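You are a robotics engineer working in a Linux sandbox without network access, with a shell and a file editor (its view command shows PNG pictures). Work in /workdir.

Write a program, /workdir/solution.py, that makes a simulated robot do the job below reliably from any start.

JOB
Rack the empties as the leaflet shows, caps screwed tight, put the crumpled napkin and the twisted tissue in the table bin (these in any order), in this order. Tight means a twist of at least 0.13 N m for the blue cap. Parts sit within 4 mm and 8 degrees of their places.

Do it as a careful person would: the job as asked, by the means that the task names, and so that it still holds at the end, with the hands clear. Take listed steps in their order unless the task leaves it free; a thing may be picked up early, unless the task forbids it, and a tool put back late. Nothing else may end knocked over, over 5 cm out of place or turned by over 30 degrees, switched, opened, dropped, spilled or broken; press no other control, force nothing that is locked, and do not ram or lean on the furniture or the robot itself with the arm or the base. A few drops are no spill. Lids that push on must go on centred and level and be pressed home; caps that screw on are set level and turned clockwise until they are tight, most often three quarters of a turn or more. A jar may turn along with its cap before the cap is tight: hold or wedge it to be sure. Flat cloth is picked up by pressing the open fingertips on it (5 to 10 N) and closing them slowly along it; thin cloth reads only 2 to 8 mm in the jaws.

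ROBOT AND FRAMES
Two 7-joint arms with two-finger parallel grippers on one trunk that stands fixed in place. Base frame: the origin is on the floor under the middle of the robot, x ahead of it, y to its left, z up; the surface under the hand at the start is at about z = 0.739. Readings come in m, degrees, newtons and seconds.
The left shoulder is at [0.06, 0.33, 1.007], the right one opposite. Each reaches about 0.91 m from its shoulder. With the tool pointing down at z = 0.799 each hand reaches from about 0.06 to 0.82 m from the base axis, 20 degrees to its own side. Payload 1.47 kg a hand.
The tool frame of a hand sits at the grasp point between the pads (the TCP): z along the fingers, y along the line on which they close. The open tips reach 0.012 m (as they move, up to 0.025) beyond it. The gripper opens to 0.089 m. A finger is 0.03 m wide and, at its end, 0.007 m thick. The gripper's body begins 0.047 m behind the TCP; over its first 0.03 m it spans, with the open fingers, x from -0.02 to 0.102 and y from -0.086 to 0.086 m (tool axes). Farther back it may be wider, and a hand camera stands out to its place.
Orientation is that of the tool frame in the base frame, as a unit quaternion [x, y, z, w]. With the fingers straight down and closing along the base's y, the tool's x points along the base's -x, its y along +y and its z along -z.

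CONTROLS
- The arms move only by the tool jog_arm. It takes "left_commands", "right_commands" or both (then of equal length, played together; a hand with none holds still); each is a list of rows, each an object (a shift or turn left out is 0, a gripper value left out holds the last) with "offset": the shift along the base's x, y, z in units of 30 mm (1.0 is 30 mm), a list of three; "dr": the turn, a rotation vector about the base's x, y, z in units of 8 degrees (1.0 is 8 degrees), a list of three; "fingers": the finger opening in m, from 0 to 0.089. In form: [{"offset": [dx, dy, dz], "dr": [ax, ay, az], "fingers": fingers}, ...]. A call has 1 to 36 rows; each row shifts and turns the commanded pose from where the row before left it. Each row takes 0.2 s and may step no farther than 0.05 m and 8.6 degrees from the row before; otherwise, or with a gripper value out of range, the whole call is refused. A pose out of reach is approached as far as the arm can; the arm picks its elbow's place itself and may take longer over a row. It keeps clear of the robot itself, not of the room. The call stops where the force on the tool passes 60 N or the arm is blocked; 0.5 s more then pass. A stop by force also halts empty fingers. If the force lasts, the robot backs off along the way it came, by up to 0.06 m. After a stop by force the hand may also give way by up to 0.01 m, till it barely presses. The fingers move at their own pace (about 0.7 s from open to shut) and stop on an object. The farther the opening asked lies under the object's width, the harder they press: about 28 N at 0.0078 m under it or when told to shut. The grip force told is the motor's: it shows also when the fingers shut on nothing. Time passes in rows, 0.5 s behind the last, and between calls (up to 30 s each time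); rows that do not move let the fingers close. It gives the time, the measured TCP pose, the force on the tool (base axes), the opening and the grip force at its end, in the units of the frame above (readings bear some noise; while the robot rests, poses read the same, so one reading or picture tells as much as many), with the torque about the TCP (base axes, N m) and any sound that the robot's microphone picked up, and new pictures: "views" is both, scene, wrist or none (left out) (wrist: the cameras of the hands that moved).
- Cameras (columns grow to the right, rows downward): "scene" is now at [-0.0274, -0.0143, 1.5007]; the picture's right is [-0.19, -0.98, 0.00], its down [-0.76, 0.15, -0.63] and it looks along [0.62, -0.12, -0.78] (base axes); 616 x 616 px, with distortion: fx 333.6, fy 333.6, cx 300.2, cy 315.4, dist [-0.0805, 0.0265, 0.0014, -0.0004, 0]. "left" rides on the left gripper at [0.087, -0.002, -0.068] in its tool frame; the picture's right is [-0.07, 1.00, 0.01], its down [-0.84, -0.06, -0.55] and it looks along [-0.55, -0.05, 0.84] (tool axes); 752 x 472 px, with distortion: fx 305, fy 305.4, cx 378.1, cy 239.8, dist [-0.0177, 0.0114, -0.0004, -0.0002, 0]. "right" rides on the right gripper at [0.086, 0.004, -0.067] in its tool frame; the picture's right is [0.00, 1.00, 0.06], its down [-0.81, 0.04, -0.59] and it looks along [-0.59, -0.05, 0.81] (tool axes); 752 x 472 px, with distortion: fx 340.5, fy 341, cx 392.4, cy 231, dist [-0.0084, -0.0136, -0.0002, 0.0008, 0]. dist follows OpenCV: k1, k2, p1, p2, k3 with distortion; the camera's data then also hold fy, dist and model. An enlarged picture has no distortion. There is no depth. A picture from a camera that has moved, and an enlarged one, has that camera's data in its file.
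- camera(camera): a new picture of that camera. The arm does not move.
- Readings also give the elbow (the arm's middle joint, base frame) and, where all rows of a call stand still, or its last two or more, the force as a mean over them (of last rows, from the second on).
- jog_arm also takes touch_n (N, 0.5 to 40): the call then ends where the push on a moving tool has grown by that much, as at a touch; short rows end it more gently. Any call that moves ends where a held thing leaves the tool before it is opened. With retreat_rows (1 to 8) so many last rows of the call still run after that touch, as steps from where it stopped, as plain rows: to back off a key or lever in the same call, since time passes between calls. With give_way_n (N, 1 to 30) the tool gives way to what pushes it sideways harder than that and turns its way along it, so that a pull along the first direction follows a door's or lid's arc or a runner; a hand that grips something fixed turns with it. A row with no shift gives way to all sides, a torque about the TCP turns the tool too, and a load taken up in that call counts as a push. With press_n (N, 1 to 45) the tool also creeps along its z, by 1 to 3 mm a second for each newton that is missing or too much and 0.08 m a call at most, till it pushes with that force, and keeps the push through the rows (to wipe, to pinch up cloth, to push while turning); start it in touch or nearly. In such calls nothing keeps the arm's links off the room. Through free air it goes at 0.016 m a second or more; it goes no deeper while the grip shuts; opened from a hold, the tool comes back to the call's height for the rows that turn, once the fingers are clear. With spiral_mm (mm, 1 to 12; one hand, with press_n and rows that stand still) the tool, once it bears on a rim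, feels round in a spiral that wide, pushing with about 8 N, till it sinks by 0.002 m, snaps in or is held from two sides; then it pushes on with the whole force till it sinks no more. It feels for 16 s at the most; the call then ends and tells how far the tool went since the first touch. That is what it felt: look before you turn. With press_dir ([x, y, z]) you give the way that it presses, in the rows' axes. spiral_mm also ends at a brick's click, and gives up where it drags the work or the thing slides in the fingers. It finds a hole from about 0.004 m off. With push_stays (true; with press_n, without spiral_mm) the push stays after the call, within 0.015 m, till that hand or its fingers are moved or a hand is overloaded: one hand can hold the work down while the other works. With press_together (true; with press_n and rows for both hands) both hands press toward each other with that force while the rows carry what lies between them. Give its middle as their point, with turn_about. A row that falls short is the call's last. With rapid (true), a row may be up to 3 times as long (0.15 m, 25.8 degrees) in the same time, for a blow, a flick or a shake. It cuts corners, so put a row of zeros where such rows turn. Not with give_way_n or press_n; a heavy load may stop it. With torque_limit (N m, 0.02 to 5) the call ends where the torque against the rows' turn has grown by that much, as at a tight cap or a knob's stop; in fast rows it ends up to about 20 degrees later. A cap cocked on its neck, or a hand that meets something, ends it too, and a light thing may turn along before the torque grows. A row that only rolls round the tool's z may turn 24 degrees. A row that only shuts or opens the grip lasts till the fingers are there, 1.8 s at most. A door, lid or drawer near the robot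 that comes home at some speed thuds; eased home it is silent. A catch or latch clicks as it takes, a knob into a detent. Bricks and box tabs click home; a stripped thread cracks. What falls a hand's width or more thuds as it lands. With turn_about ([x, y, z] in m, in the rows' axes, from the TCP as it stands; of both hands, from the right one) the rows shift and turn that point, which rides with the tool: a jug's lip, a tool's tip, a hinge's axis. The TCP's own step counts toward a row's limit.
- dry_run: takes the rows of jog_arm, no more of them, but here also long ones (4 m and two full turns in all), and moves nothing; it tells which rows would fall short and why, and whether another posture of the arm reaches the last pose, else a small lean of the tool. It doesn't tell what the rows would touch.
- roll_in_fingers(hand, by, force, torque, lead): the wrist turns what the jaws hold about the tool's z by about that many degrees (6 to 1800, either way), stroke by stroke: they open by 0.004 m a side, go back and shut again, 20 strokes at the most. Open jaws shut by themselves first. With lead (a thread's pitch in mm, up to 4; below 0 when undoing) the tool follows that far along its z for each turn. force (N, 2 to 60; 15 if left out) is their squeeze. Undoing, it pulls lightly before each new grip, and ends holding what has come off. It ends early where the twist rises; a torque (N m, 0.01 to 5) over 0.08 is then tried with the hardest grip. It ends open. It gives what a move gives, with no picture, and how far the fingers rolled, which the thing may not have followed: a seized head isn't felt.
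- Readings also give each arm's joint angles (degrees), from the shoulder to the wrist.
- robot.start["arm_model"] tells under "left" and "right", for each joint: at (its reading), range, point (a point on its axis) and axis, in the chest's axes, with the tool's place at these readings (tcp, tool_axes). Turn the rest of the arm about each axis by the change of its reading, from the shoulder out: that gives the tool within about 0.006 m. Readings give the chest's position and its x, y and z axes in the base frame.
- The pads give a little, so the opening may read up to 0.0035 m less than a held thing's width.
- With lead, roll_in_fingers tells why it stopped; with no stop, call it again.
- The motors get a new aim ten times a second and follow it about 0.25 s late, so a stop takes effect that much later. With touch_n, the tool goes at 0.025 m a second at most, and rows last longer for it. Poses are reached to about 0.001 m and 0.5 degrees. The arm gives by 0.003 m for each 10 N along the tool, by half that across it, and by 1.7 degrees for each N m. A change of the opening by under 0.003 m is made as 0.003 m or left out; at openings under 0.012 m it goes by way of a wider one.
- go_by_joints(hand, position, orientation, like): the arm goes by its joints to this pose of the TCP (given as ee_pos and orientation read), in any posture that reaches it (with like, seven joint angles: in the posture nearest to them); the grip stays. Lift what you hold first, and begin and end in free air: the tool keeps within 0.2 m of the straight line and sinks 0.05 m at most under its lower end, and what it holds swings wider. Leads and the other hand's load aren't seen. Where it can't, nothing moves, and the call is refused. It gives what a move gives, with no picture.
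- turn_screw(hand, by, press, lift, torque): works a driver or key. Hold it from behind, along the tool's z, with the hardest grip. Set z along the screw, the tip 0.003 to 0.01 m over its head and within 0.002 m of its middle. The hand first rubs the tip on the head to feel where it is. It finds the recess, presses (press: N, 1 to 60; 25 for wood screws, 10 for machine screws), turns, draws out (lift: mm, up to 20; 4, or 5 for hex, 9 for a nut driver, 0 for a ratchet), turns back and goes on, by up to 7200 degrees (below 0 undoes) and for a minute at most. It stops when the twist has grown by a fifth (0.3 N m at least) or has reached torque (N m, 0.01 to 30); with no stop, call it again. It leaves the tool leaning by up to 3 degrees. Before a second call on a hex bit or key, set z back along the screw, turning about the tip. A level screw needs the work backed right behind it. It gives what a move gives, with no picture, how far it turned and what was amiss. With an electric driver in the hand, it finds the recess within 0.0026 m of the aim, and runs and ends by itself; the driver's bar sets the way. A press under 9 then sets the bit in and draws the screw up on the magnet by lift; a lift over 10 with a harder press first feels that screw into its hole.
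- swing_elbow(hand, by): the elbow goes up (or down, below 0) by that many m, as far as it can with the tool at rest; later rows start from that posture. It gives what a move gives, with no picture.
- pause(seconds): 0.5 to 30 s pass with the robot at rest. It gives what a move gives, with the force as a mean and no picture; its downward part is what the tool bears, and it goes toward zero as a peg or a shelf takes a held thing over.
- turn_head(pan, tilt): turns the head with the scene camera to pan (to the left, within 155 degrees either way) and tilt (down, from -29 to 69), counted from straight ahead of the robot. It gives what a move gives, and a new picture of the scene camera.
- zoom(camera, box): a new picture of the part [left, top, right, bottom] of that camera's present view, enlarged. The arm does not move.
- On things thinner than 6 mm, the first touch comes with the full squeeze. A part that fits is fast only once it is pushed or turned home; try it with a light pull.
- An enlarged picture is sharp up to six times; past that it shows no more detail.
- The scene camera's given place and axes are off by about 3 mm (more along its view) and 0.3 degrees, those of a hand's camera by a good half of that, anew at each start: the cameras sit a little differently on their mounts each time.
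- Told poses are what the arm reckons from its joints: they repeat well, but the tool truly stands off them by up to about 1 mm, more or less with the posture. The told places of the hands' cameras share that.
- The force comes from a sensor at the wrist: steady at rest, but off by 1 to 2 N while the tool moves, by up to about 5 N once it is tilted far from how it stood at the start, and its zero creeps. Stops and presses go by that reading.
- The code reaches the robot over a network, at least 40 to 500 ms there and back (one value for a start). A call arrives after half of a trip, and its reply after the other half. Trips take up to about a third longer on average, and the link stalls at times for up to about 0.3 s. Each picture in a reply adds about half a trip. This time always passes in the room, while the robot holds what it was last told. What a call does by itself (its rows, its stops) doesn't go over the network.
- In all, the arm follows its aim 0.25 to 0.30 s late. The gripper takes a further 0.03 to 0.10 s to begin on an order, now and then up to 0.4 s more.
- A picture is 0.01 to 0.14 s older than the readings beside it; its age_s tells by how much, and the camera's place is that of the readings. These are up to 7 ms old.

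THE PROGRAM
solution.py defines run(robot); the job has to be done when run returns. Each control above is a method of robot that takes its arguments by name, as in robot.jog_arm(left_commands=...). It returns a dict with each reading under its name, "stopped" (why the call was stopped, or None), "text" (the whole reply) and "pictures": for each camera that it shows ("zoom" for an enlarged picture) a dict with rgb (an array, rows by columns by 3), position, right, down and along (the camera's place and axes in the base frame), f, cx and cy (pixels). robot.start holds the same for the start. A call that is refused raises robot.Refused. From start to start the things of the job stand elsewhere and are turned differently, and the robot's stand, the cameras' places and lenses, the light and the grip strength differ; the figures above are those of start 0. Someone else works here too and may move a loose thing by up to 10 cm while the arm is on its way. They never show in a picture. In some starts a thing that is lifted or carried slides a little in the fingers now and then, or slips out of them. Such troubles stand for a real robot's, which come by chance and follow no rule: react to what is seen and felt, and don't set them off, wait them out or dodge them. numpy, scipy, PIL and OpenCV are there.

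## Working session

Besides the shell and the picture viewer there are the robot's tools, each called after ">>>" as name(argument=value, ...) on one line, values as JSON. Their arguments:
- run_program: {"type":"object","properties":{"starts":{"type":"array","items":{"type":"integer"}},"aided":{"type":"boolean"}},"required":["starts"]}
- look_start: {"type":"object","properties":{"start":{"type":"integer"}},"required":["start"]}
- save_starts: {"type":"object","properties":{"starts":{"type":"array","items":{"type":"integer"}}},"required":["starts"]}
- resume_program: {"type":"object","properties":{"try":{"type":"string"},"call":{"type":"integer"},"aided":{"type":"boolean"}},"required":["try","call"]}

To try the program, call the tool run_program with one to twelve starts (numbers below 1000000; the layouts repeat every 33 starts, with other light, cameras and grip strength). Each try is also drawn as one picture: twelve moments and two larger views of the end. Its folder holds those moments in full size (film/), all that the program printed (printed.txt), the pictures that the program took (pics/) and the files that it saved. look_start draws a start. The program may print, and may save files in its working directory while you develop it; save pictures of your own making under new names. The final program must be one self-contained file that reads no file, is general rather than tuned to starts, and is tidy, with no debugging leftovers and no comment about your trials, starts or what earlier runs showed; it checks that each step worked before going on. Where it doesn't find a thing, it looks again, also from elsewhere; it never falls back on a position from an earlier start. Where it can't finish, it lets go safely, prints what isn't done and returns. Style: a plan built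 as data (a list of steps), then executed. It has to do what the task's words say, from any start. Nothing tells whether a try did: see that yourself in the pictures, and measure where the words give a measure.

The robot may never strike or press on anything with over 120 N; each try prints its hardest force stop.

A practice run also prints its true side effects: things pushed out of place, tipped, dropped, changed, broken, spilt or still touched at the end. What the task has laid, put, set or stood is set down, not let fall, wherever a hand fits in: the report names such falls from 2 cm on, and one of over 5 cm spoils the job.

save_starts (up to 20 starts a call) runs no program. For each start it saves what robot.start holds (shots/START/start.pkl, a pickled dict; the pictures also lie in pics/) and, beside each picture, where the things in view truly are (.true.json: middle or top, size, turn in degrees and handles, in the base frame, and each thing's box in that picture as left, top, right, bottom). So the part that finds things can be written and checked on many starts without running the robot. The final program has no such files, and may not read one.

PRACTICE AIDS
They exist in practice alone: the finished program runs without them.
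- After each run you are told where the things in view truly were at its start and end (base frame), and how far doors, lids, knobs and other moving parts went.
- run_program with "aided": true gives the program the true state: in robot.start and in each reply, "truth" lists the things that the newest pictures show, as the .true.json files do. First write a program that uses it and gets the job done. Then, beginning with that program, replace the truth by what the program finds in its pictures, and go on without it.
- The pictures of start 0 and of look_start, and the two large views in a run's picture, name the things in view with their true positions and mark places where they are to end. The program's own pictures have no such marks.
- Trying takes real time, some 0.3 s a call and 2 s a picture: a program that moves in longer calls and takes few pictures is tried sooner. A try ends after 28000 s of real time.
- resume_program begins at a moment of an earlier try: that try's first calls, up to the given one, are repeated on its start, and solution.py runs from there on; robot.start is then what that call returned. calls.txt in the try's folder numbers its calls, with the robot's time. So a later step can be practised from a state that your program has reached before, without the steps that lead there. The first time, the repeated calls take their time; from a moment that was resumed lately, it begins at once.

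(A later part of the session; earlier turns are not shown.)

```bash
cd /workdir && cat src/20_view.py src/25_find.py src/27_stock.py
```

```text
# ---------------------------------------------------------------------------------------------
# Pictures
# ---------------------------------------------------------------------------------------------

@dataclass
class Camera:
    """What has been learnt about a camera: how it sits on its mount, and how it renders colours."""
    doubt: np.ndarray       # how far the told place may be off, in metres and radians
    mount: np.ndarray = field(default_factory=lambda: np.zeros(6))
    wood: np.ndarray = None
    white: np.ndarray = field(default_factory=lambda: np.zeros(2))


class View:
    """A picture together with its camera's place and lens."""

    def __init__(self, camera, picture, robot_parts=()):
        self.camera = camera
        self.log = np.log(cv2.GaussianBlur(picture["rgb"].astype(np.float32), (0, 0), 0.7) + 6.0)
        self.told = (np.array(picture["position"], float),
                     np.array([picture[k] for k in ("right", "down", "along")], float))
        self.focal = np.array([picture["f"], picture.get("fy", picture["f"])], float)
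        self.centre = np.array([picture["cx"], picture["cy"]], float)
        self.dist = np.array(picture.get("dist", np.zeros(5)), float)
        self.size = np.array(self.log.shape[1::-1])
        self.robot_parts = robot_parts
        self.colours = None
        self.cover([])

    @property
    def origin(self):
        return self.told[0] + self.camera.mount[:3] @ self.told[1]

    @property
    def axes(self):
        return cv2.Rodrigues(self.camera.mount[3:])[0] @ self.told[1]

    @property
    def tint(self):
        """How red and how blue each pixel is against its green, whatever its brightness."""
        return self.log[..., ::2] - self.log[..., 1:2]

    def project(self, points):
        """Pixels of points; what lies behind or far beside the camera lands outside the picture."""
        p = (points - self.origin) @ self.axes.T
        xy = p[..., :2] / np.maximum(p[..., 2:], 1e-3)
        xy /= np.maximum(np.abs(xy).max(-1, keepdims=True) / 20, 1)
        if self.dist.any():
            k1, k2, p1, p2, k3 = self.dist
            x, y = np.moveaxis(np.clip(xy, -1.6, 1.6), -1, 0)
            r2 = np.minimum(x * x + y * y, 2.4)
            xy = xy * (1 + r2 * (k1 + r2 * (k2 + r2 * k3)))[..., None] + np.stack(
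                [2 * p1 * x * y + p2 * (r2 + 2 * x * x), p1 * (r2 + 2 * y * y) + 2 * p2 * x * y], axis=-1)
        return xy * self.focal + self.centre

    def sharpness(self, point):
        """Pixels per metre at a point."""
        return self.focal[0] / max((point - self.origin) @ self.axes[2], 0.03)

    def cover(self, bodies):
        """From now on, leave out the pixels that show the robot or one of these bodies."""
        self.hidden = np.zeros(self.log.shape[:2], np.uint8)
        for points in [*self.robot_parts, *(body.skin() for body in bodies)]:
            points = points[(points - self.origin) @ self.axes[2] > 0.005]
            if len(points) > 2:
                cv2.fillConvexPoly(self.hidden, cv2.convexHull(np.round(self.project(points)).astype(np.int32)), 1)
        self.hidden = cv2.dilate(self.hidden, np.ones((5, 5), np.uint8))
        self.hidden[[0, 1, -2, -1]] = self.hidden[:, [0, 1, -2, -1]] = 1

    def cover_before(self, body, bodies):
        """Cover those of the bodies that stand between the camera and this one."""
        rays = self.origin + np.linspace(0.2, 0.96, 48)[:, None, None] * (body.skin()[::3] - self.origin)
        self.cover([other for other in bodies if other is not body and other.distance(rays).min() < 0.003])

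    def cells(self, pixels):
        """The rows and columns of pixels, and which of them are not covered."""
        u, v = np.moveaxis(np.clip(pixels + 0.5, 0, self.size - 1).astype(int), -1, 0)
        return (v, u), self.hidden[v, u] == 0

    def box_round(self, points):
        """The box for zoom() that shows these points, in the picture's own proportions."""
        pixels = np.clip(self.project(points), 0, self.size)
        low, high = pixels.min(0), pixels.max(0)
        half = self.size / 2 * np.clip(np.max((high - low) / self.size), 1 / 6, 1.0)
        middle = np.clip((low + high) / 2, half, self.size - half)
        return [int(round(v)) for v in (*(middle - half), *(middle + half))]

    def colour(self, name):
        """How much each pixel has of a named colour, from 0 to 1."""
        if self.colours is None:
            off = self.tint - self.camera.wood
            wood = (np.abs(off).max(-1) < 0.1) & (self.hidden == 0)
            light = self.log[..., 1] - (np.median(self.log[..., 1][wood]) if wood.sum() > 500 else 4.0)
            blue = ramp((self.tint - self.camera.white) @ [-1, 1], 0.05, 0.35)
            grey = ramp(-off[..., 0], 0.15, 0.35)
            self.colours = {
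                "blue": blue,
                "yellow": ramp(-off[..., 1], 0.35, 0.75),
                "amber": ramp(-off[..., 1], 0.05, 0.22) * ramp(light, 0.0, 0.2),
                "pale": ramp(light, 0.35, 0.8) * ramp(-off[..., 0], 0.1, 0.25) * (1 - blue),
                "dark": ramp(-light, -0.5, 0.2) * grey,
                "other": ramp(-off[..., 0], 0.05, 0.16) * ramp(light, -0.15, 0.1),
            }
        return self.colours[name]

    def edge_strength(self, pixels, normals, reach, signed):
        """The contrast of an edge or line at each whole pixel up to this reach to both sides."""
        line = (pixels[..., None, :] + np.arange(-reach - 2, reach + 3)[:, None] * normals[..., None, :])
        flat = line.reshape(-1, *line.shape[-2:]).astype(np.float32)
        values = np.concatenate([cv2.remap(self.log, part, None, cv2.INTER_LINEAR, borderMode=cv2.BORDER_REPLICATE)
                                 for part in np.array_split(flat, len(flat) // 30000 + 1)]).reshape(*line.shape[:-1], 3)
        step = values[..., 3:-1, :] - values[..., 1:-3, :]
        if signed:
            bright = np.exp(values[..., 1])
            return np.maximum(bright[..., 3:-1] - bright[..., 1:-3], 0) / bright.max(-1, keepdims=True)
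        ridge = values[..., 2:-2, :] - (values[..., 4:, :] + values[..., :-4, :]) / 2
        return np.sqrt(np.mean(step ** 2 + ridge ** 2, axis=-1))

    def trace(self, body):
        """A body's edges in this picture: pixels, normals and which of them can be seen."""
        points, directions, facing = body.outline(self.origin)
        pixels = self.project(points)
        run = unit(self.project(points + 1e-3 * directions) - pixels)
        return pixels, run[..., ::-1] * [1, -1], facing & self.cells(pixels)[1]


def ramp(value, low, high):
    return np.clip((value - low) / (high - low), 0, 1)


def colour_share(views, colour, points):
    """The mean of a colour over the last axis of points, held down where little of them is seen."""
    total, seen = 0.0, 0.3 * points.shape[-2]
    for view in views:
        cells, shown = view.cells(view.project(points))
        total, seen = total + (view.colour(colour)[cells] * shown).sum(-1), seen + shown.sum(-1)
    return total / seen


def edge_share(views, body, slack):
    """How much of a body's outline lies on edges, within a slack; and how much of it is seen at all."""
    total, seen = 0.0, 0.0
    for view in views:
        pixels, normals, shown = view.trace(body)
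        if shown.any():
            middle = body.outline(view.origin)[0].reshape(-1, 3).mean(0)
            reach = int(slack * view.sharpness(middle) + 0.5)
            strength = view.edge_strength(pixels, normals, reach, isinstance(body, Fixture)).max(-1)
            total, seen = total + (ramp(strength, 0.04, 0.16) * shown).mean(-1), seen + shown.mean(-1)
    return total / (seen + 0.1), seen


def snap(build, start, doubt, views, reaches):
    """Adjust figures, each within about its doubt, till the body built from them lies on the pictures' edges."""
    start, doubt = np.asarray(start, float), np.asarray(doubt, float)
    scaled = np.zeros(len(start))
    for reach in reaches:
        body, matches = build(start + scaled * doubt), []
        for view in views:
            pixels, normals, shown = view.trace(body)
            if shown.sum() < 5:
                continue
            span = int(reach * view.sharpness(body.skin().mean(0))) + 2
            strength = view.edge_strength(pixels, normals, span, isinstance(body, Fixture))
            peak = 1 + np.argmax((strength * np.exp(-(np.arange(-span, span + 1) / span) ** 2))[:, 1:-1], axis=1)
            before, at, after = (strength[np.arange(len(peak)), peak + k] for k in (-1, 0, 1))
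            offset = peak - span + np.clip((after - before) / (2 * np.maximum(2 * at - before - after, 1e-6)), -1, 1)
            weight = shown * ramp(at, 0.03, 0.16) / (0.25 * span)
            matches.append((view, dot(pixels, normals) + offset, normals, weight))

        def misfit(figures):
            trial = build(start + figures * doubt)
            errors = [weight * (dot(view.project(trial.outline(view.origin)[0]), normals) - target)
                      for view, target, normals, weight in matches]
            errors = np.concatenate([np.zeros(0), *errors])
            return np.concatenate([0.5 * np.sign(errors) * np.sqrt(np.log1p(errors ** 2)), figures])

        scaled = least_squares(misfit, scaled, diff_step=None, xtol=1e-3, ftol=1e-4, max_nfev=12).x
    return build(start + scaled * doubt)


# ---------------------------------------------------------------------------------------------
# Finding things in pictures
# ---------------------------------------------------------------------------------------------

FINE = (0.004, 0.002, 0.001)        # how far an edge is sought in the rounds of a fit


def best_run(values):
    """Start, end and sum of the stretch with the largest sum."""
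    total = np.concatenate([[0.0], np.cumsum(values)])
    end = int(np.argmax(total - np.minimum.accumulate(total)))
    start = int(np.argmin(total[:end + 1]))
    return start, end, total[end] - total[start]


def wood_tint(view, points):
    """The table's tint, from points of which many lie on it."""
    cells, shown = view.cells(view.project(points))
    tints = view.tint[cells][shown]
    wood = np.median(tints[tints[:, 0] > np.median(tints[:, 0])], axis=0)
    return np.median(tints[np.abs(tints - wood).max(-1) < 0.15], axis=0)


def find_table(view, z):
    """The rectangle on level z that the table's colour fills best."""
    ahead = angle_of(view.axes[2])
    steps = np.arange(-1.0, 1.0, 0.01)
    middle = 0.7 * bearing(ahead) + z * UP

    def plan(yaw):
        return middle + steps[:, None, None] * bearing(yaw) + steps[None, :, None] * bearing(yaw + 90)

    wood = wood_tint(view, plan(ahead)[75:110, 60:140])
    gain = (np.abs(view.tint - wood).max(axis=-1) < 0.3 * wood[0]) - 0.3
    best = None
    for yaw in ahead + np.arange(-40.0, 40.0, 0.5):
        where, shown = view.cells(view.project(plan(yaw)))
        cells = gain[where] * shown
        rows = (75, 120)
        for _ in range(3):
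            *cols, _ = best_run(cells[rows[0]:rows[1]].sum(0))
            *rows, total = best_run(cells[:, cols[0]:cols[1]].sum(1))
        if best is None or total > best[0]:
            best = total, yaw, (np.array([rows, cols]) - 100.5) * 0.01
    _, yaw, ends = best
    ends[1, 0] = max(ends[1, 0], ends[1, 1] - Table.WIDTH)
    centre = middle + ends[0].mean() * bearing(yaw) + ends[1].mean() * bearing(yaw + 90)
    return Table(centre, yaw, (ends[:, 1] - ends[:, 0]) / 2)


def find_fixture(views, shape, places, yaws, scales):
    """The pale fixture that best matches the pictures, fitted to their edges, and how well it does."""
    pale, rest = shape(np.zeros(3), 0.0).patches()
    inside = shape(np.zeros(3), np.median(yaws)).point(pale.mean(0))
    places = places[np.argsort(-colour_share(views, "pale", places[:, None] + inside))[:1500]]
    found = []
    for scale in scales:
        poses = shape(np.repeat(places, len(yaws), axis=0), np.tile(yaws, len(places)), scale)
        best = np.argmax(colour_share(views, "pale", poses.point(pale))
                         - colour_share(views, "pale", poses.point(rest)))
        fit = snap(lambda f: shape(f[:3], *f[3:]), [*poses.place[best], poses.yaw[best], scale],
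                   [0.02, 0.02, 0.005, 5, 0.04], views, (0.025, 0.015, 0.008, 0.004))
        found.append((edge_share(views, fit, 0.004)[0], fit))
    return max(found, key=lambda pair: pair[0])[::-1]


def align_cameras(views, caddy, doubt, reaches):
    """Fit the caddy and the cameras' mounts together, and return the caddy."""
    cameras = list({id(view.camera): view.camera for view in views}.values())

    def build(figures):
        for camera, mount in zip(cameras, figures[5:].reshape(-1, 6)):
            camera.mount = mount
        return Caddy(figures[:3], *figures[3:5])

    return snap(build, np.concatenate([caddy.place, [caddy.yaw, caddy.scale], *(c.mount for c in cameras)]),
                np.concatenate([doubt, *(c.doubt for c in cameras)]), views, reaches)


def disc(radius):
    """The middle of a level disc, and six points round it."""
    return np.vstack([np.zeros(3), radius * bearing(np.arange(0.0, 360.0, 60.0))])


def likeness(views, thing):
    """How well the colours of a thing, in one pose or many, agree with the pictures."""
    def share(height, points, colour):
        return colour_share(views, colour, thing.at(height * thing.scale[0])[..., None, :] + points)

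    shares = [share(height, disc(radius), colour) for height, radius, colour in thing.kind.patches]
    height, _, colour = thing.kind.patches[0]
    around = share(height, disc(thing.profile[1].max() + 0.012)[1:], colour)
    return np.maximum(shares[0] - 0.6 * around, 0) * np.mean(np.add(shares, 0.3), axis=0)


def refit(views, thing, reaches):
    """The thing moved along the table, and turned if it lies, till it meets the pictures' edges."""
    def build(figures):
        x, y, turn, *grown = figures
        axis = Rotation.from_euler("z", turn, degrees=True).apply(thing.axis)
        return replace(thing, foot=thing.middle + [x, y, 0] - axis * thing.height / 2, axis=axis,
                       scale=thing.scale + grown)

    grows = 0.05 if thing.kind.name == "bin" else 1e-6
    return snap(build, np.zeros(5), [0.01, 0.01, 6.0, grows, grows], views, reaches)


def find_thing(views, kind, scale, places, lying=False):
    """The pose at one of these places of the table in which a thing best matches the pictures, and how well."""
    thing = Thing(kind, places, UP, scale)
    first, radius, colour = kind.patches[0]
    rise = thing.profile[1].max() if lying else first * scale[0]
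    share = colour_share(views, colour, places[:, None] + rise * UP + disc(radius / 2)[[0, 1, 3, 5]])
    places = places[np.argsort(-share)[:250 if lying else 4000]]
    if lying:
        thing.axis = np.tile(bearing(np.arange(0.0, 360.0, 5.0)), (len(places), 1))
        thing.foot = np.repeat(places, 72, axis=0) + rise * UP - first * scale[0] * thing.axis
    else:
        thing.foot, thing.axis = places, np.tile(UP, (len(places), 1))
    colours = likeness(views, thing)
    keep = np.argsort(-colours)[:1200 if lying else 600]
    thing.foot, thing.axis = thing.foot[keep], thing.axis[keep]
    slack = 0.006 if kind.name == "bin" else 0.003
    best = np.argmax(np.sqrt(colours[keep]) * edge_share(views, thing, slack)[0])
    thing = refit(views, replace(thing, foot=thing.foot[best], axis=thing.axis[best]), (2 * slack, slack, 0.002))
    return thing, match(views, thing)


def match(views, thing):
    return float(np.sqrt(likeness(views, thing)) * edge_share(views, thing, 0.0015)[0])


def find_paper(views, plan, step):
    """The largest lump of white on this grid of table points that could be a wad of paper."""
    points = plan[..., None, :] + 0.012 * UP
    white = colour_share(views, "pale", points) > 0.55
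    lumps, count = ndimage.label(ndimage.binary_opening(white), np.ones((3, 3)))
    rim = np.ones_like(white)
    rim[1:-1, 1:-1] = False
    best = None, 0.0
    for label in set(range(1, count + 1)) - set(lumps[rim]):
        spots = plan[lumps == label]
        area = len(spots) * step ** 2
        axis = np.linalg.svd(spots - spots.mean(0), full_matrices=False)[2][0]
        frame = np.array([axis, np.cross(UP, axis)])
        low, high = np.percentile((spots - spots.mean(0)) @ frame.T, [1, 99], axis=0)
        length, width = high - low + step
        if 0.0004 < area < 0.004 and length < 0.13 and width < 0.065 and area > best[1]:
            foot = spots.mean(0) + (low[0] - step / 2) * axis + PAPER_MIDDLE * UP
            best = Thing(KINDS["paper"], foot, axis, np.array([length, np.clip(width / 2, 0.014, 0.022)])), area
    return best[0], float(best[0] is not None)


def find_again(views, world, thing, spread):
    """A loose thing within this spread of where it was, and how well it matches there."""
    paper = thing.kind.name == "paper"
    steps = np.arange(-1, 1.01, 0.002 / (spread + 0.06 * paper))[:, None] * (spread + 0.06 * paper)
    plan = np.array([*thing.middle[:2], world.level]) + steps[:, None] * [1, 0, 0] + steps * [0, 1, 0]
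    for view in views:
        if paper:
            view.cover([body for body in world.bodies() if body is not thing])
        else:
            view.cover_before(thing, world.bodies())
    if paper:
        return find_paper(views, plan, 0.002)
    stayed = refit(views, replace(thing, foot=thing.foot + (world.level - thing.skin()[:, 2].min()) * UP), FINE)
    moved = find_thing(views, thing.kind, thing.scale, plan.reshape(-1, 3), thing.toppled)
    return max((stayed, match(views, stayed)), moved, key=lambda pair: pair[1])


def follow_caddy(views, caddy, reaches):
    """The caddy moved along the table till it meets the pictures' edges, and how well it does."""
    caddy = snap(lambda f: Caddy(caddy.place + [f[0], f[1], 0], caddy.yaw + f[2], caddy.scale),
                 np.zeros(3), [0.01, 0.01, 3.0], views, reaches)
    return caddy, edge_share(views, caddy, 0.0015)[0]


def find_load(view, load, place, axes):
    """A load slid and swung between the pads till it meets the picture's edges, and how well it does."""
    def build(figures):
        turn = Rotation.from_rotvec(figures[..., 3:] * [0, 1, 0], degrees=True)
        return carried(replace(load, foot=turn.apply(load.foot) + figures[..., :3], axis=turn.apply(load.axis)),
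                       place, axes)

    slides = np.array(list(product(np.arange(-12, 13, 2) / 1000, [0], np.arange(-12, 19, 3) / 1000, range(-20, 21, 4))))
    coarse = slides[np.argmax(edge_share([view], build(slides), 0.0015)[0])]
    fits = [snap(build, start, [0.003, 0.0005, 0.003, 2.0], [view], FINE) for start in (np.zeros(4), coarse)]
    shares = [edge_share([view], fit, 0.0005)[0] for fit in fits]
    best = int(shares[1] > shares[0] + 0.08)
    return as_load(fits[best], place, axes), shares[best]


# ---------------------------------------------------------------------------------------------
# Taking stock of the table
# ---------------------------------------------------------------------------------------------

SURE, LIKELY = 0.42, 0.28       # how well a thing matches the pictures


def locate_fixtures(world, wholes, views):
    """Bring caddy and leaflet up to date. The first sight of them also teaches each camera's colours."""
    table, share = world.table, 0.0
    for view in wholes:
        view.camera.wood = wood_tint(view, table.grid(0.02))
    if world.caddy:
        for view in views:
            view.cover([body for body in world.bodies() if isinstance(body, Thing)])
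        caddy, share = follow_caddy(views, world.caddy, (0.008, *FINE))
    if share < 0.6:
        for view in views:
            view.cover([])
        caddy, _ = find_fixture(wholes, Caddy, table.grid(0.01).reshape(-1, 3), table.yaw + np.arange(-75, 76, 7.5), [1])
        if world.caddy:
            caddy = Caddy(np.array([*caddy.place[:2], world.level]), caddy.yaw, world.caddy.scale)
        else:
            caddy = align_cameras(views, caddy, [0.02, 0.02, 0.01, 8, 0.06], (0.012, 0.006, 0.003, 0.002))
        caddy, share = follow_caddy(views, caddy, (0.008, *FINE))
    if share < 0.35:
        raise Setback("the caddy is not to be seen")
    world.caddy, table.centre[2] = caddy, caddy.place[2]
    if world.leaflet is None:
        for view in wholes:
            cells, _ = view.cells(view.project(caddy.point(caddy.patches()[0])))
            view.camera.white = np.median(view.tint[cells], axis=0)
        for view in wholes + views:
            view.colours = None
            view.cover([caddy])
        world.leaflet, _ = find_fixture(wholes, Leaflet, table.grid(0.015).reshape(-1, 3),
                                        table.yaw + np.arange(-30, 31, 5), [0.94, 1.0, 1.06])


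def search(views, world, name):
    """The best match for a thing anywhere in reach that no known body accounts for, or None."""
    for view in views:
        view.cover(world.bodies())
    if name == "paper":
        return find_paper(views, world.table.grid(0.003), 0.003)[0]
    places = world.table.grid(0.004)[3:-3, 3:-3].reshape(-1, 3)
    places = places[np.min([np.linalg.norm((places - at)[:, :2], axis=1) for at in SHOULDER.values()], axis=0) < 0.96]
    kind, scale = KINDS[name], np.full(2, 1.0 if name == "bin" else world.caddy.scale)
    found = [find_thing(views, kind, scale, places)]
    if name == "bottle" or (found[0][1] < SURE and name not in ("bin", "cap")):
        found.append(find_thing(views, kind, scale, places, lying=True))
    thing, share = max(found, key=lambda pair: pair[1])
    return thing if share > LIKELY else None


def follow(views, world, thing):
    """A known thing where it is now, or None if it is gone. What can't be seen is taken to have stayed."""
    found, share = find_again(views, world, thing, 0.012)
    if share > LIKELY:
        return found
    seen = sum(view.cells(view.project(thing.skin()))[1].mean() for view in views)
    return thing if seen < 0.7 else None


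def take_stock(world, views):
    """Bring the bin and the loose things up to date, the plainest to see first."""
    world.bin = world.bin and follow(views, world, world.bin)
    world.loose = list(filter(None, [follow(views, world, thing) for thing in world.loose]))
    world.bin = world.bin or search(views, world, "bin")
    for name in ("cup", "can", "bottle", "paper", "cap", "glass"):
        while world.missing()[name] and (thing := search(views, world, name)):
            world.loose.append(thing)
```

```bash
cd /workdir && cat src/30_plan.py src/40_arms.py
```

```text
# ---------------------------------------------------------------------------------------------
# Choosing grasps and routes
# ---------------------------------------------------------------------------------------------

FAR = 0.03          # clearances beyond this do not matter
TIGHT = 0.003       # the least clearance for a slow, straight approach


@dataclass(eq=False)
class Limb:
    """A stretch of the arm that is at rest."""
    start: np.ndarray
    end: np.ndarray
    radius: float

    def skin(self):
        ball = self.radius * unit(np.array([d for d in product((-1, 0, 1), repeat=3) if any(d)]))
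        return np.vstack([self.start + ball, self.end + ball])

    def distance(self, points):
        run = self.end - self.start
        nearest = self.start + np.clip((points - self.start) @ run / (run @ run), 0, 1)[..., None] * run
        return np.linalg.norm(points - nearest, axis=-1) - self.radius


def nearest_body(points, bodies, far=FAR):
    """The least distance from these bodies over the last axis of points."""
    least = np.full(points.shape[:-1], far)
    for body in bodies:
        skin = body.skin()
        near = np.all((points > skin.min(0) - far) & (points < skin.max(0) + far), axis=-1)
        least[near] = np.minimum(least[near], body.distance(points[near]))
    return least.min(-1)


def lookout(table, side):
    """Where a hand waits: high above the table, its camera on its own half of it."""
    away = table.point(-0.2, 0.45 if side == "left" else -0.45) - SHOULDER[side]
    yaw = angle_of(away)
    x, y, _ = SHOULDER[side] + 0.35 * bearing(yaw)
    return np.array([x, y, 1.30, yaw, 27 + np.degrees(np.arctan2(np.hypot(*away[:2]) - 0.35, 0.68))])


class Space:
    """The room that one arm moves in while the other waits."""

    def __init__(self, world, side, without=None):
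        self.side, self.table = side, world.table
        other = SIDES[side == "left"]
        waiting = lookout(world.table, other)
        *_, elbow, wrist = posture(other, waiting)
        self.bodies = [body for body in world.bodies() if body is not without]
        self.bodies += [Limb(elbow, wrist, 0.07), Limb(wrist, waiting[:3], 0.11)]

    def clearance(self, poses, opening, load=None, between_fingers=None):
        """How clear hand, forearm and load keep in each pose; -1 where the arm does not reach it."""
        slack, _, elbow, wrist = posture(self.side, poses)
        able = slack > -0.010
        fingers, rest = (to_base(poses[able], cloud) for cloud in hand_points(round(opening * 1000)))
        forearm = elbow[able][:, None] + np.linspace(0.3, 1, 6)[:, None] * (wrist - elbow)[able][:, None]
        if load:
            fingers = np.concatenate([fingers, to_base(poses[able], load.skin())], axis=1)
        hand, floor = np.concatenate([fingers, rest], axis=1), self.table.centre[2]
        clear = np.full(len(poses), -1.0)
        clear[able] = np.min([
            nearest_body(hand, self.bodies),
            nearest_body(rest, [between_fingers] if between_fingers else []) + 0.004,
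            nearest_body(forearm, self.bodies, 0.1) - 0.07,
            np.minimum(self.table.distance(hand).min(-1), self.table.distance(forearm).min(-1) - 0.07),
            np.minimum(rest[..., 2].min(-1) - 0.004, fingers[..., 2].min(-1) + 0.015) - floor], axis=0)
        return clear

    def column_clearance(self, poses, opening, rise, between_fingers=None, slack=0.0):
        """The least clearance on the way straight down to each pose from this far above."""
        column = poses[:, None] + np.linspace(0, rise, 4)[:, None] * [0, 0, 1, 0, 0]
        able = posture(self.side, column)[0].min(-1) > slack
        clear = np.full(len(poses), -1.0)
        clear[able] = self.clearance(column[able].reshape(-1, 5), opening, None, between_fingers).reshape(-1, 4).min(-1)
        return clear

    def windings(self, poses):
        """These poses with their yaw counted in each way that the last joint might allow, clockwise."""
        poses = np.vstack([poses + [0, 0, 0, turn, 0] for turn in (-360, 0, 360)])
        poses = poses[np.abs(poses[:, 3] - angle_of(poses[:, :3] - SHOULDER[self.side])) < 200]
        return poses[np.argsort(-poses[:, 3], kind="stable")]

    def best_pose(self, poses, opening, rise, between_fingers=None):
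        """The pose that is best come down on from this far above, and its merit."""
        poses = self.windings(poses)
        clear = self.column_clearance(poses, opening, rise, between_fingers)
        merit = np.interp(clear, [TIGHT, 0.008, 0.02], [-6, -2, 0]) - (posture(self.side, poses)[1] / 140) ** 2
        best = np.argmax(np.where(clear >= TIGHT, merit, -np.inf))
        return (poses[best], merit[best]) if clear[best] >= TIGHT else (None, -np.inf)

    def viewpoints(self, target, span):
        """Clear poses from which the hand's camera looks at a point from this far."""
        yaw, tilt = (grid.ravel() for grid in np.meshgrid(ALL_ROUND, (0.0, 15.0, 30.0, 45.0, 60.0)))
        sight = np.array([0.087, 0.0, -0.068]) + span * np.array([-0.45, 0.0, 0.89])
        poses = self.windings(np.column_stack([target - tool_axes(yaw, tilt) @ sight, yaw, tilt]))
        return poses[(self.clearance(poses, WIDE_OPEN) >= FAR) & (posture(self.side, poses)[0] > 0)]

    def waypoints(self, start, goal, laden):
        """Poses that a route may turn at: above its ends, nearer to the shoulder and round about it."""
        shoulder, nodes = SHOULDER[self.side], []
        tilts = {start[4], goal[4]} | (set() if laden else {20.0})
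        for end in (start, goal):
            ahead, span = float(angle_of(end[:3] - shoulder)), gap(end, shoulder)
            places = [(0, min(span, most)) for most in (span, 0.60, 0.52, 0.42)] + [(-14, span), (14, span)]
            for (swing, reach), yaw, tilt, height in product(places, {start[3], goal[3], ahead}, tilts,
                                                             (0, 0.12, 0.19, 0.26, 0.33, 0.41)):
                x, y, _ = shoulder + reach * bearing(ahead + swing)
                nodes.append([x, y, max(end[2], self.table.centre[2] + height), yaw, tilt])
        return np.unique(np.round(nodes, 4), axis=0)

    def route(self, start, goal, opening, load=None):
        """The corners of a short, clear way between two poses, with as wide a berth as can be had; or None."""
        ends = np.array([start, goal])
        at_ends = self.clearance(ends, opening, load)

        def passable(berth, a, b):
            poses = between(a, b, 0.012, 6.0)
            away = np.linalg.norm((poses[:, None] - ends) * [1, 1, 1, 0.001, 0.001], axis=-1)
            needed = np.where(away < 0.1, at_ends - 0.002 + 0.12 * away, berth).min(-1, initial=berth)
            return all((self.clearance(poses[k::3], opening, load) >= needed[k::3]).all() for k in range(3))

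        if at_ends[1] < 0:
            return None
        if passable(0.028, start, goal):
            return ends[1:]
        nodes = self.waypoints(start, goal, bool(load))
        clear = self.clearance(nodes, opening, load)
        for berth in (0.028, 0.015, 0.006):
            way = shortest_way(np.vstack([ends, nodes[clear > berth]]), partial(passable, berth))
            if way is not None:
                return way
        return None


def shortest_way(nodes, passable):
    """The corners of the shortest way from the first node to the second whose legs are all passable."""
    cost = np.linalg.norm((nodes[:, None] - nodes) * [1, 1, 1, 0.002, 0.002], axis=-1) + 0.05
    passed = set()
    for _ in range(600):
        before, path = dijkstra(cost, indices=1, return_predecessors=True)[1], [0]
        if before[0] < 0:
            break
        while path[-1] != 1:
            path.append(before[path[-1]])
        for leg in zip(path, path[1:]):
            if leg not in passed and not passable(*nodes[list(leg)]):
                cost[leg] = cost[leg[::-1]] = np.inf
                break
            passed.add(leg)
        else:
            return nodes[path[1:]]
    return None


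def pose_with(load, foot, yaws, tilt=None):
    """The poses that bring a load's foot to a point, one for each yaw; the load upright unless a tilt is given."""
    yaws = np.atleast_1d(yaws)
    if tilt is None:
        tilt = np.degrees(np.arctan2(load.axis[0], -load.axis[2]))
    return np.column_stack([foot - tool_axes(yaws, tilt) @ load.foot, yaws, np.full(len(yaws), tilt)])


@dataclass
class Grasp:
    """A way to hold a thing: where it then is in the tool frame, and the poses that take it so."""
    tilt: float         # the tool's tilt at which the thing stands upright
    load: Thing
    poses: np.ndarray
    width: float
    rise: float         # from this far above, the fingers are clear of the thing
    merit: float

    @property
    def opening(self):
        return min(self.width + (0.026 if self.load.kind.name == "paper" else 0.018), WIDE_OPEN)

    @property
    def release(self):
        """The opening at which the thing is let go."""
        return self.width + (0.004 if self.load.kind.name == "paper" else 0.010)


def grasp_of(thing, tilt):
    """The grasp in which a thing stands upright, or a paper lies level, when the tool has this tilt."""
    t = np.radians(tilt)
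    up = np.array([np.sin(t), 0, -np.cos(t)])
    merit = -(tilt / 30) ** 2 * (1 if tilt > 0 else 3)
    width = 2 * thing.profile[1].max()
    if thing.kind.name == "paper":
        foot = np.array([0, 0, fingertip(PAPER_PINCH)]) - (0.002 + 0.016 * abs(np.sin(t))) * up
        load = Thing(thing.kind, foot, up, np.array([2 * PAPER_MIDDLE, thing.height / 2]))
        yaws = angle_of(thing.axis) + np.array([0, 180])
        return Grasp(tilt, load, pose_with(load, thing.middle - PAPER_MIDDLE * UP, yaws), width, 0.065, merit)
    if thing.upright:
        x = -0.012 * np.sin(t)
        level = max(thing.height - thing.kind.bite, 0.0025 + (0.016 - abs(x)) * abs(np.sin(t)))
        width = 2 * thing.radius(np.linspace(level, thing.height)).max()
        load = replace(thing, foot=np.array([x, 0, fingertip(width)]) - level * up, axis=up)
        return Grasp(tilt, load, pose_with(load, thing.foot, ALL_ROUND), width, thing.height - level + 0.035, merit)
    load = replace(thing, foot=np.array([0, 0, 0.008]) - 0.58 * thing.height * up, axis=up)
    yaw, lean = (angle_of(thing.axis), tilt - 90) if tilt > 0 else (angle_of(thing.axis) + 180, tilt + 90)
    return Grasp(tilt, load, pose_with(load, thing.foot, yaw, lean), width, 0.08, -((abs(tilt) - 55) / 30) ** 2)


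def picks(world, thing):
    """Each way to take a thing: the space, the grasp, the pose and their merit."""
    tilts = (-75, -65, -55, -45, 55, 65, 75) if thing.toppled else (0, 8, 16, 24, 32, 40, 48, 56, -10, -20, -30)
    spaces = [Space(world, side, thing) for side in SIDES]
    for tilt, space in product(tilts, spaces):
        grasp = grasp_of(thing, float(tilt))
        pose, merit = space.best_pose(grasp.poses, grasp.opening, grasp.rise, thing)
        if pose is not None:
            yield space, grasp, pose, grasp.merit + merit


@dataclass
class Stand:
    """A landing: the thing is to stand upright on a point, come down on from some way above."""
    foot: np.ndarray
    rise: float = 0.05

    def pose(self, space, grasp):
        """The best pose to let go in, and its merit."""
        stood = replace(grasp.load, foot=self.foot, axis=UP)
        return space.best_pose(pose_with(grasp.load, self.foot, ALL_ROUND), grasp.release,
                               max(self.rise, grasp.rise - 0.015), stood)


class Neck(Stand):
    """A landing on a bottle's neck, from where the hand can turn clockwise as far as may be."""

    def stroke(self, space, grasp):
        """The poses of the longest turn round the neck."""
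        poses = space.windings(pose_with(grasp.load, self.foot, ALL_ROUND))
        free = (space.column_clearance(poses, grasp.opening, self.rise) > 0.008) & (posture(space.side, poses)[0] > 0.01)
        first, last, _ = best_run(np.where(free, 1.0, -100.0))
        return poses[first:last]

    def pose(self, space, grasp):
        poses = self.stroke(space, grasp)
        return (poses[0], -20 / len(poses)) if len(poses) > 4 else (None, -np.inf)


@dataclass
class Drop:
    """A landing inside the bin, as far down as the hand fits."""
    bin: Thing
    rise: float = 0.10

    @property
    def foot(self):
        return self.bin.foot

    def pose(self, space, grasp):
        for depth in (0.050, 0.040, 0.030, 0.020, 0.005):
            poses = np.array([[*self.bin.at(self.bin.height - depth), yaw, tilt]
                              for yaw in ALL_ROUND[::2] for tilt in (0, 15, 30, 45)])
            poses[:, :3] -= 0.015 * tool_axes(poses[:, 3], poses[:, 4])[..., 2] * [1, 1, 0]
            pose, merit = space.best_pose(poses, grasp.release, self.rise)
            if pose is not None:
                return pose, merit / 3 + 100 * (depth - 0.05)
        return None, -np.inf


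def landing_of(world, step):
    if step.thing == "paper":
        return Drop(world.bin)
    return Neck(world.racked(step).foot, 0.04) if step.thing == "cap" else Stand(world.racked(step).foot, 0.06)


@dataclass
class Transfer:
    """How one hand takes a thing and brings it to a landing."""
    side: str
    thing: Thing
    grasp: Grasp
    pick: np.ndarray
    landing: object


def best_transfer(world, things, landing):
    """The best way to bring one of these things to a landing, or None."""
    found, best = [], -np.inf
    for thing in things:
        for space, grasp, pick, taking in picks(world, thing):
            place, leaving = landing.pose(space, grasp) if taking > best - 1.5 else (None, 0)
            if place is not None:
                best = max(best, taking + leaving)
                found.append((taking + leaving, space, place, Transfer(space.side, thing, grasp, pick, landing)))
    for _, space, place, transfer in sorted(found, key=lambda entry: -entry[0])[:4]:
        grasp = transfer.grasp
        if space.route(raised(transfer.pick, grasp.rise), raised(place, landing.rise), grasp.width, grasp.load) is not None:
            return transfer
    return None


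def free_spots(world, origin, goal, without=None):
    """Points of the table with room round them, those on the way from an origin to a goal first."""
    spots = world.table.grid(0.025)[3:-3, 3:-3].reshape(-1, 3)
    others = [body for body in world.bodies() if body is not without]
    room = nearest_body(spots[:, None] + np.array([0.01, 0.03, 0.12])[:, None] * UP, others, 0.11)
    reach = np.sort([np.linalg.norm((spots - shoulder)[:, :2], axis=1) for shoulder in SHOULDER.values()], axis=0)
    detour = np.linalg.norm(spots - origin, axis=1) + np.linalg.norm(spots - goal, axis=1)
    merit = np.where((room > 0.05) & (reach[0] < 0.66) & (reach[0] > 0.36),
                     10 * room - 0.5 * detour - 2 * np.maximum(reach[1] - 0.66, 0), -np.inf)
    for _ in range(12):
        spot = spots[np.argmax(merit)]
        if np.isfinite(merit.max()):
            yield spot
        merit[np.linalg.norm(spots - spot, axis=1) < 0.06] = -np.inf


def relay(world, thing, onward=None):
    """A way to set a thing down on a free spot; if a landing is given, one from which it can go on to that."""
    for spot in free_spots(world, thing.middle, onward.foot if onward else thing.middle, thing if onward else None):
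        stood = thing.set_down(spot)
        after = replace(world, loose=[stood if other is thing else other for other in world.loose])
        transfer = best_transfer(world, [thing], Stand(spot))
        if transfer and (onward is None or best_transfer(after, [stood], onward)):
            return transfer
    return None


def next_transfer(world, name, landing):
    """What to move next so that a thing of this name gets to its landing: the thing, or what hems it in."""
    things = [thing for thing in world.loose if thing.kind.name == name]
    transfer = best_transfer(world, [thing for thing in things if not thing.toppled], landing)
    for thing in things:
        transfer = transfer or (any(picks(world, thing)) and relay(world, thing, landing))
    for thing in things if not transfer else ():
        def hindrance(other):
            rest = replace(world, loose=[loose for loose in world.loose if loose is not other])
            return not any(picks(rest, thing)), gap(other.middle, thing.middle)

        neighbours = [other for other in world.loose if other is not thing and gap(other.middle, thing.middle) < 0.16]
        for other in sorted(neighbours, key=hindrance):
            transfer = transfer or relay(world, other)
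    return transfer or None


# ---------------------------------------------------------------------------------------------
# The arms
# ---------------------------------------------------------------------------------------------

class Link:
    """The robot and its latest readings."""

    def __init__(self, robot):
        self.robot = robot
        self.readings = dict(robot.start)

    def call(self, control, **arguments):
        try:
            reply = getattr(self.robot, control)(**arguments)
        except self.robot.Refused as refusal:
            raise Setback(f"{control} was refused: {refusal}") from refusal
        self.readings.update(reply)
        return reply


class Arm:
    def __init__(self, link, side):
        self.link = link
        self.side = side
        self.grasp = None       # how it holds what it holds
        self.way_out = None     # while it is down among things: the opening that frees it, and the height to rise to

    def read(self, name):
        return np.array(self.link.readings[f"{self.side}_{name}"])

    @property
    def frame(self):
        return self.read("ee_pos"), Rotation.from_quat(self.read("orientation")).as_matrix()

    @property
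    def opening(self):
        return float(self.read("grip_width"))

    @property
    def load(self):
        return self.grasp and self.grasp.load

    @property
    def pose(self):
        """The measured pose, its yaw counted on from the last joint so that it never wraps."""
        place, axes = self.frame
        roll = self.read("joint angles")[6] * (1 if self.side == "left" else -1)
        guess = angle_of(place - SHOULDER[self.side]) + roll
        yaw = guess + wrap(angle_of(axes[:, 1]) + 90.0 - guess)
        return np.array([*place, yaw, np.degrees(np.arctan2(axes[2, 0], axes[:, 0] @ bearing(yaw)))])

    def parts(self, camera):
        """Points that outline each part of the arm that this camera may have in view."""
        place, axes = self.frame
        hand = [place + corners_of(part) @ axes.T for part in hand_parts(self.opening)]
        if camera == self.side:
            return hand[:4]
        shoulder = SHOULDER[self.side]
        joints = [shoulder - 0.27 * UP, shoulder, self.read("elbow"), place - 0.27 * axes[:, 2]]
        return hand + [Limb(a, b, 0.085).skin() for a, b in zip(joints, joints[1:])]

    def jog(self, rows, **options):
        """Play rows; returns why they were stopped, if they were."""
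        for first in range(0, len(rows), 36):
            reply = self.link.call("jog_arm", **{f"{self.side}_commands": rows[first:first + 36]}, **options)
            if reply["stopped"]:
                return reply["stopped"]
        return None

    def move(self, goal, step=0.03, **options):
        """Go straight to a pose."""
        here, axes, rows = self.pose, self.frame[1], []
        for pose in between(here, goal, step, 7.0):
            following = tool_axes(*pose[3:])
            spin = Rotation.from_matrix(following @ axes.T).as_rotvec(degrees=True)
            spin /= max(np.linalg.norm(spin) / 8.4, 1.0)
            rows.append({"offset": ((pose[:3] - here[:3]) / 0.03).tolist(), "dr": (spin / 8.0).tolist()})
            here, axes = pose, following
        return self.jog(rows, **options)

    def is_at(self, pose, within):
        """Whether it is within this distance of a pose; a degree counts as two millimetres."""
        return np.linalg.norm((self.pose - pose) * [1, 1, 1, 0.001, 0.002]) < within

    def reach(self, pose, within=0.0008):
        """Go straight to a pose through free air, and make sure of being there."""
        for _ in range(3):
            if self.is_at(pose, within):
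                return
            if stopped := self.move(pose):
                raise Setback(stopped)
        if not self.is_at(pose, within + 0.002):
            raise Setback(f"the {self.side} arm fell short of its aim")

    def travel(self, corners):
        """Follow a route, keeping the elbow up as the route has it."""
        for corner in corners:
            for pose in between(self.pose, corner, 1.0, 110.0):
                self.reach(pose, 0.008)
                if np.linalg.norm(self.read("elbow") - posture(self.side, self.pose)[2]) > 0.05:
                    self.link.call("swing_elbow", hand=self.side, by=0.2)

    def feel_down(self, pose, force, step):
        """Go down to a pose till the tool touches; returns how far above the pose it stopped."""
        self.move(pose, step, touch_n=force)
        return self.pose[2] - pose[2]

    def twist(self, centre, angle, press, torque):
        """Turn clockwise round an upright axis while pressing down; returns how far, and whether it met the torque."""
        before, count = self.pose, int(np.ceil(angle / 5.0))
        stopped = self.jog([{"dr": [0.0, 0.0, -float(angle) / count / 8.0]}] * count, torque_limit=torque,
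                           turn_about=((centre - before[:3]) * [1, 1, 0]).tolist(), press_n=press, press_dir=[0, 0, -1])
        if stopped and "torque" not in stopped:
            raise Setback(stopped)
        return before[3] - self.pose[3], bool(stopped)

    def grip(self, opening):
        if abs(opening - self.opening) > 0.001:
            self.jog([{"fingers": float(opening)}])

    def let_go(self):
        self.grip(self.grasp.release)
        self.grasp = None

    def back_out(self):
        """Rise straight up from among the things."""
        if self.way_out:
            opening, height = self.way_out
            if not self.grasp:
                self.grip(max(opening, self.opening))
            self.reach(raised(self.pose, max(height - self.pose[2], 0)), 0.004)
            self.way_out = None
```

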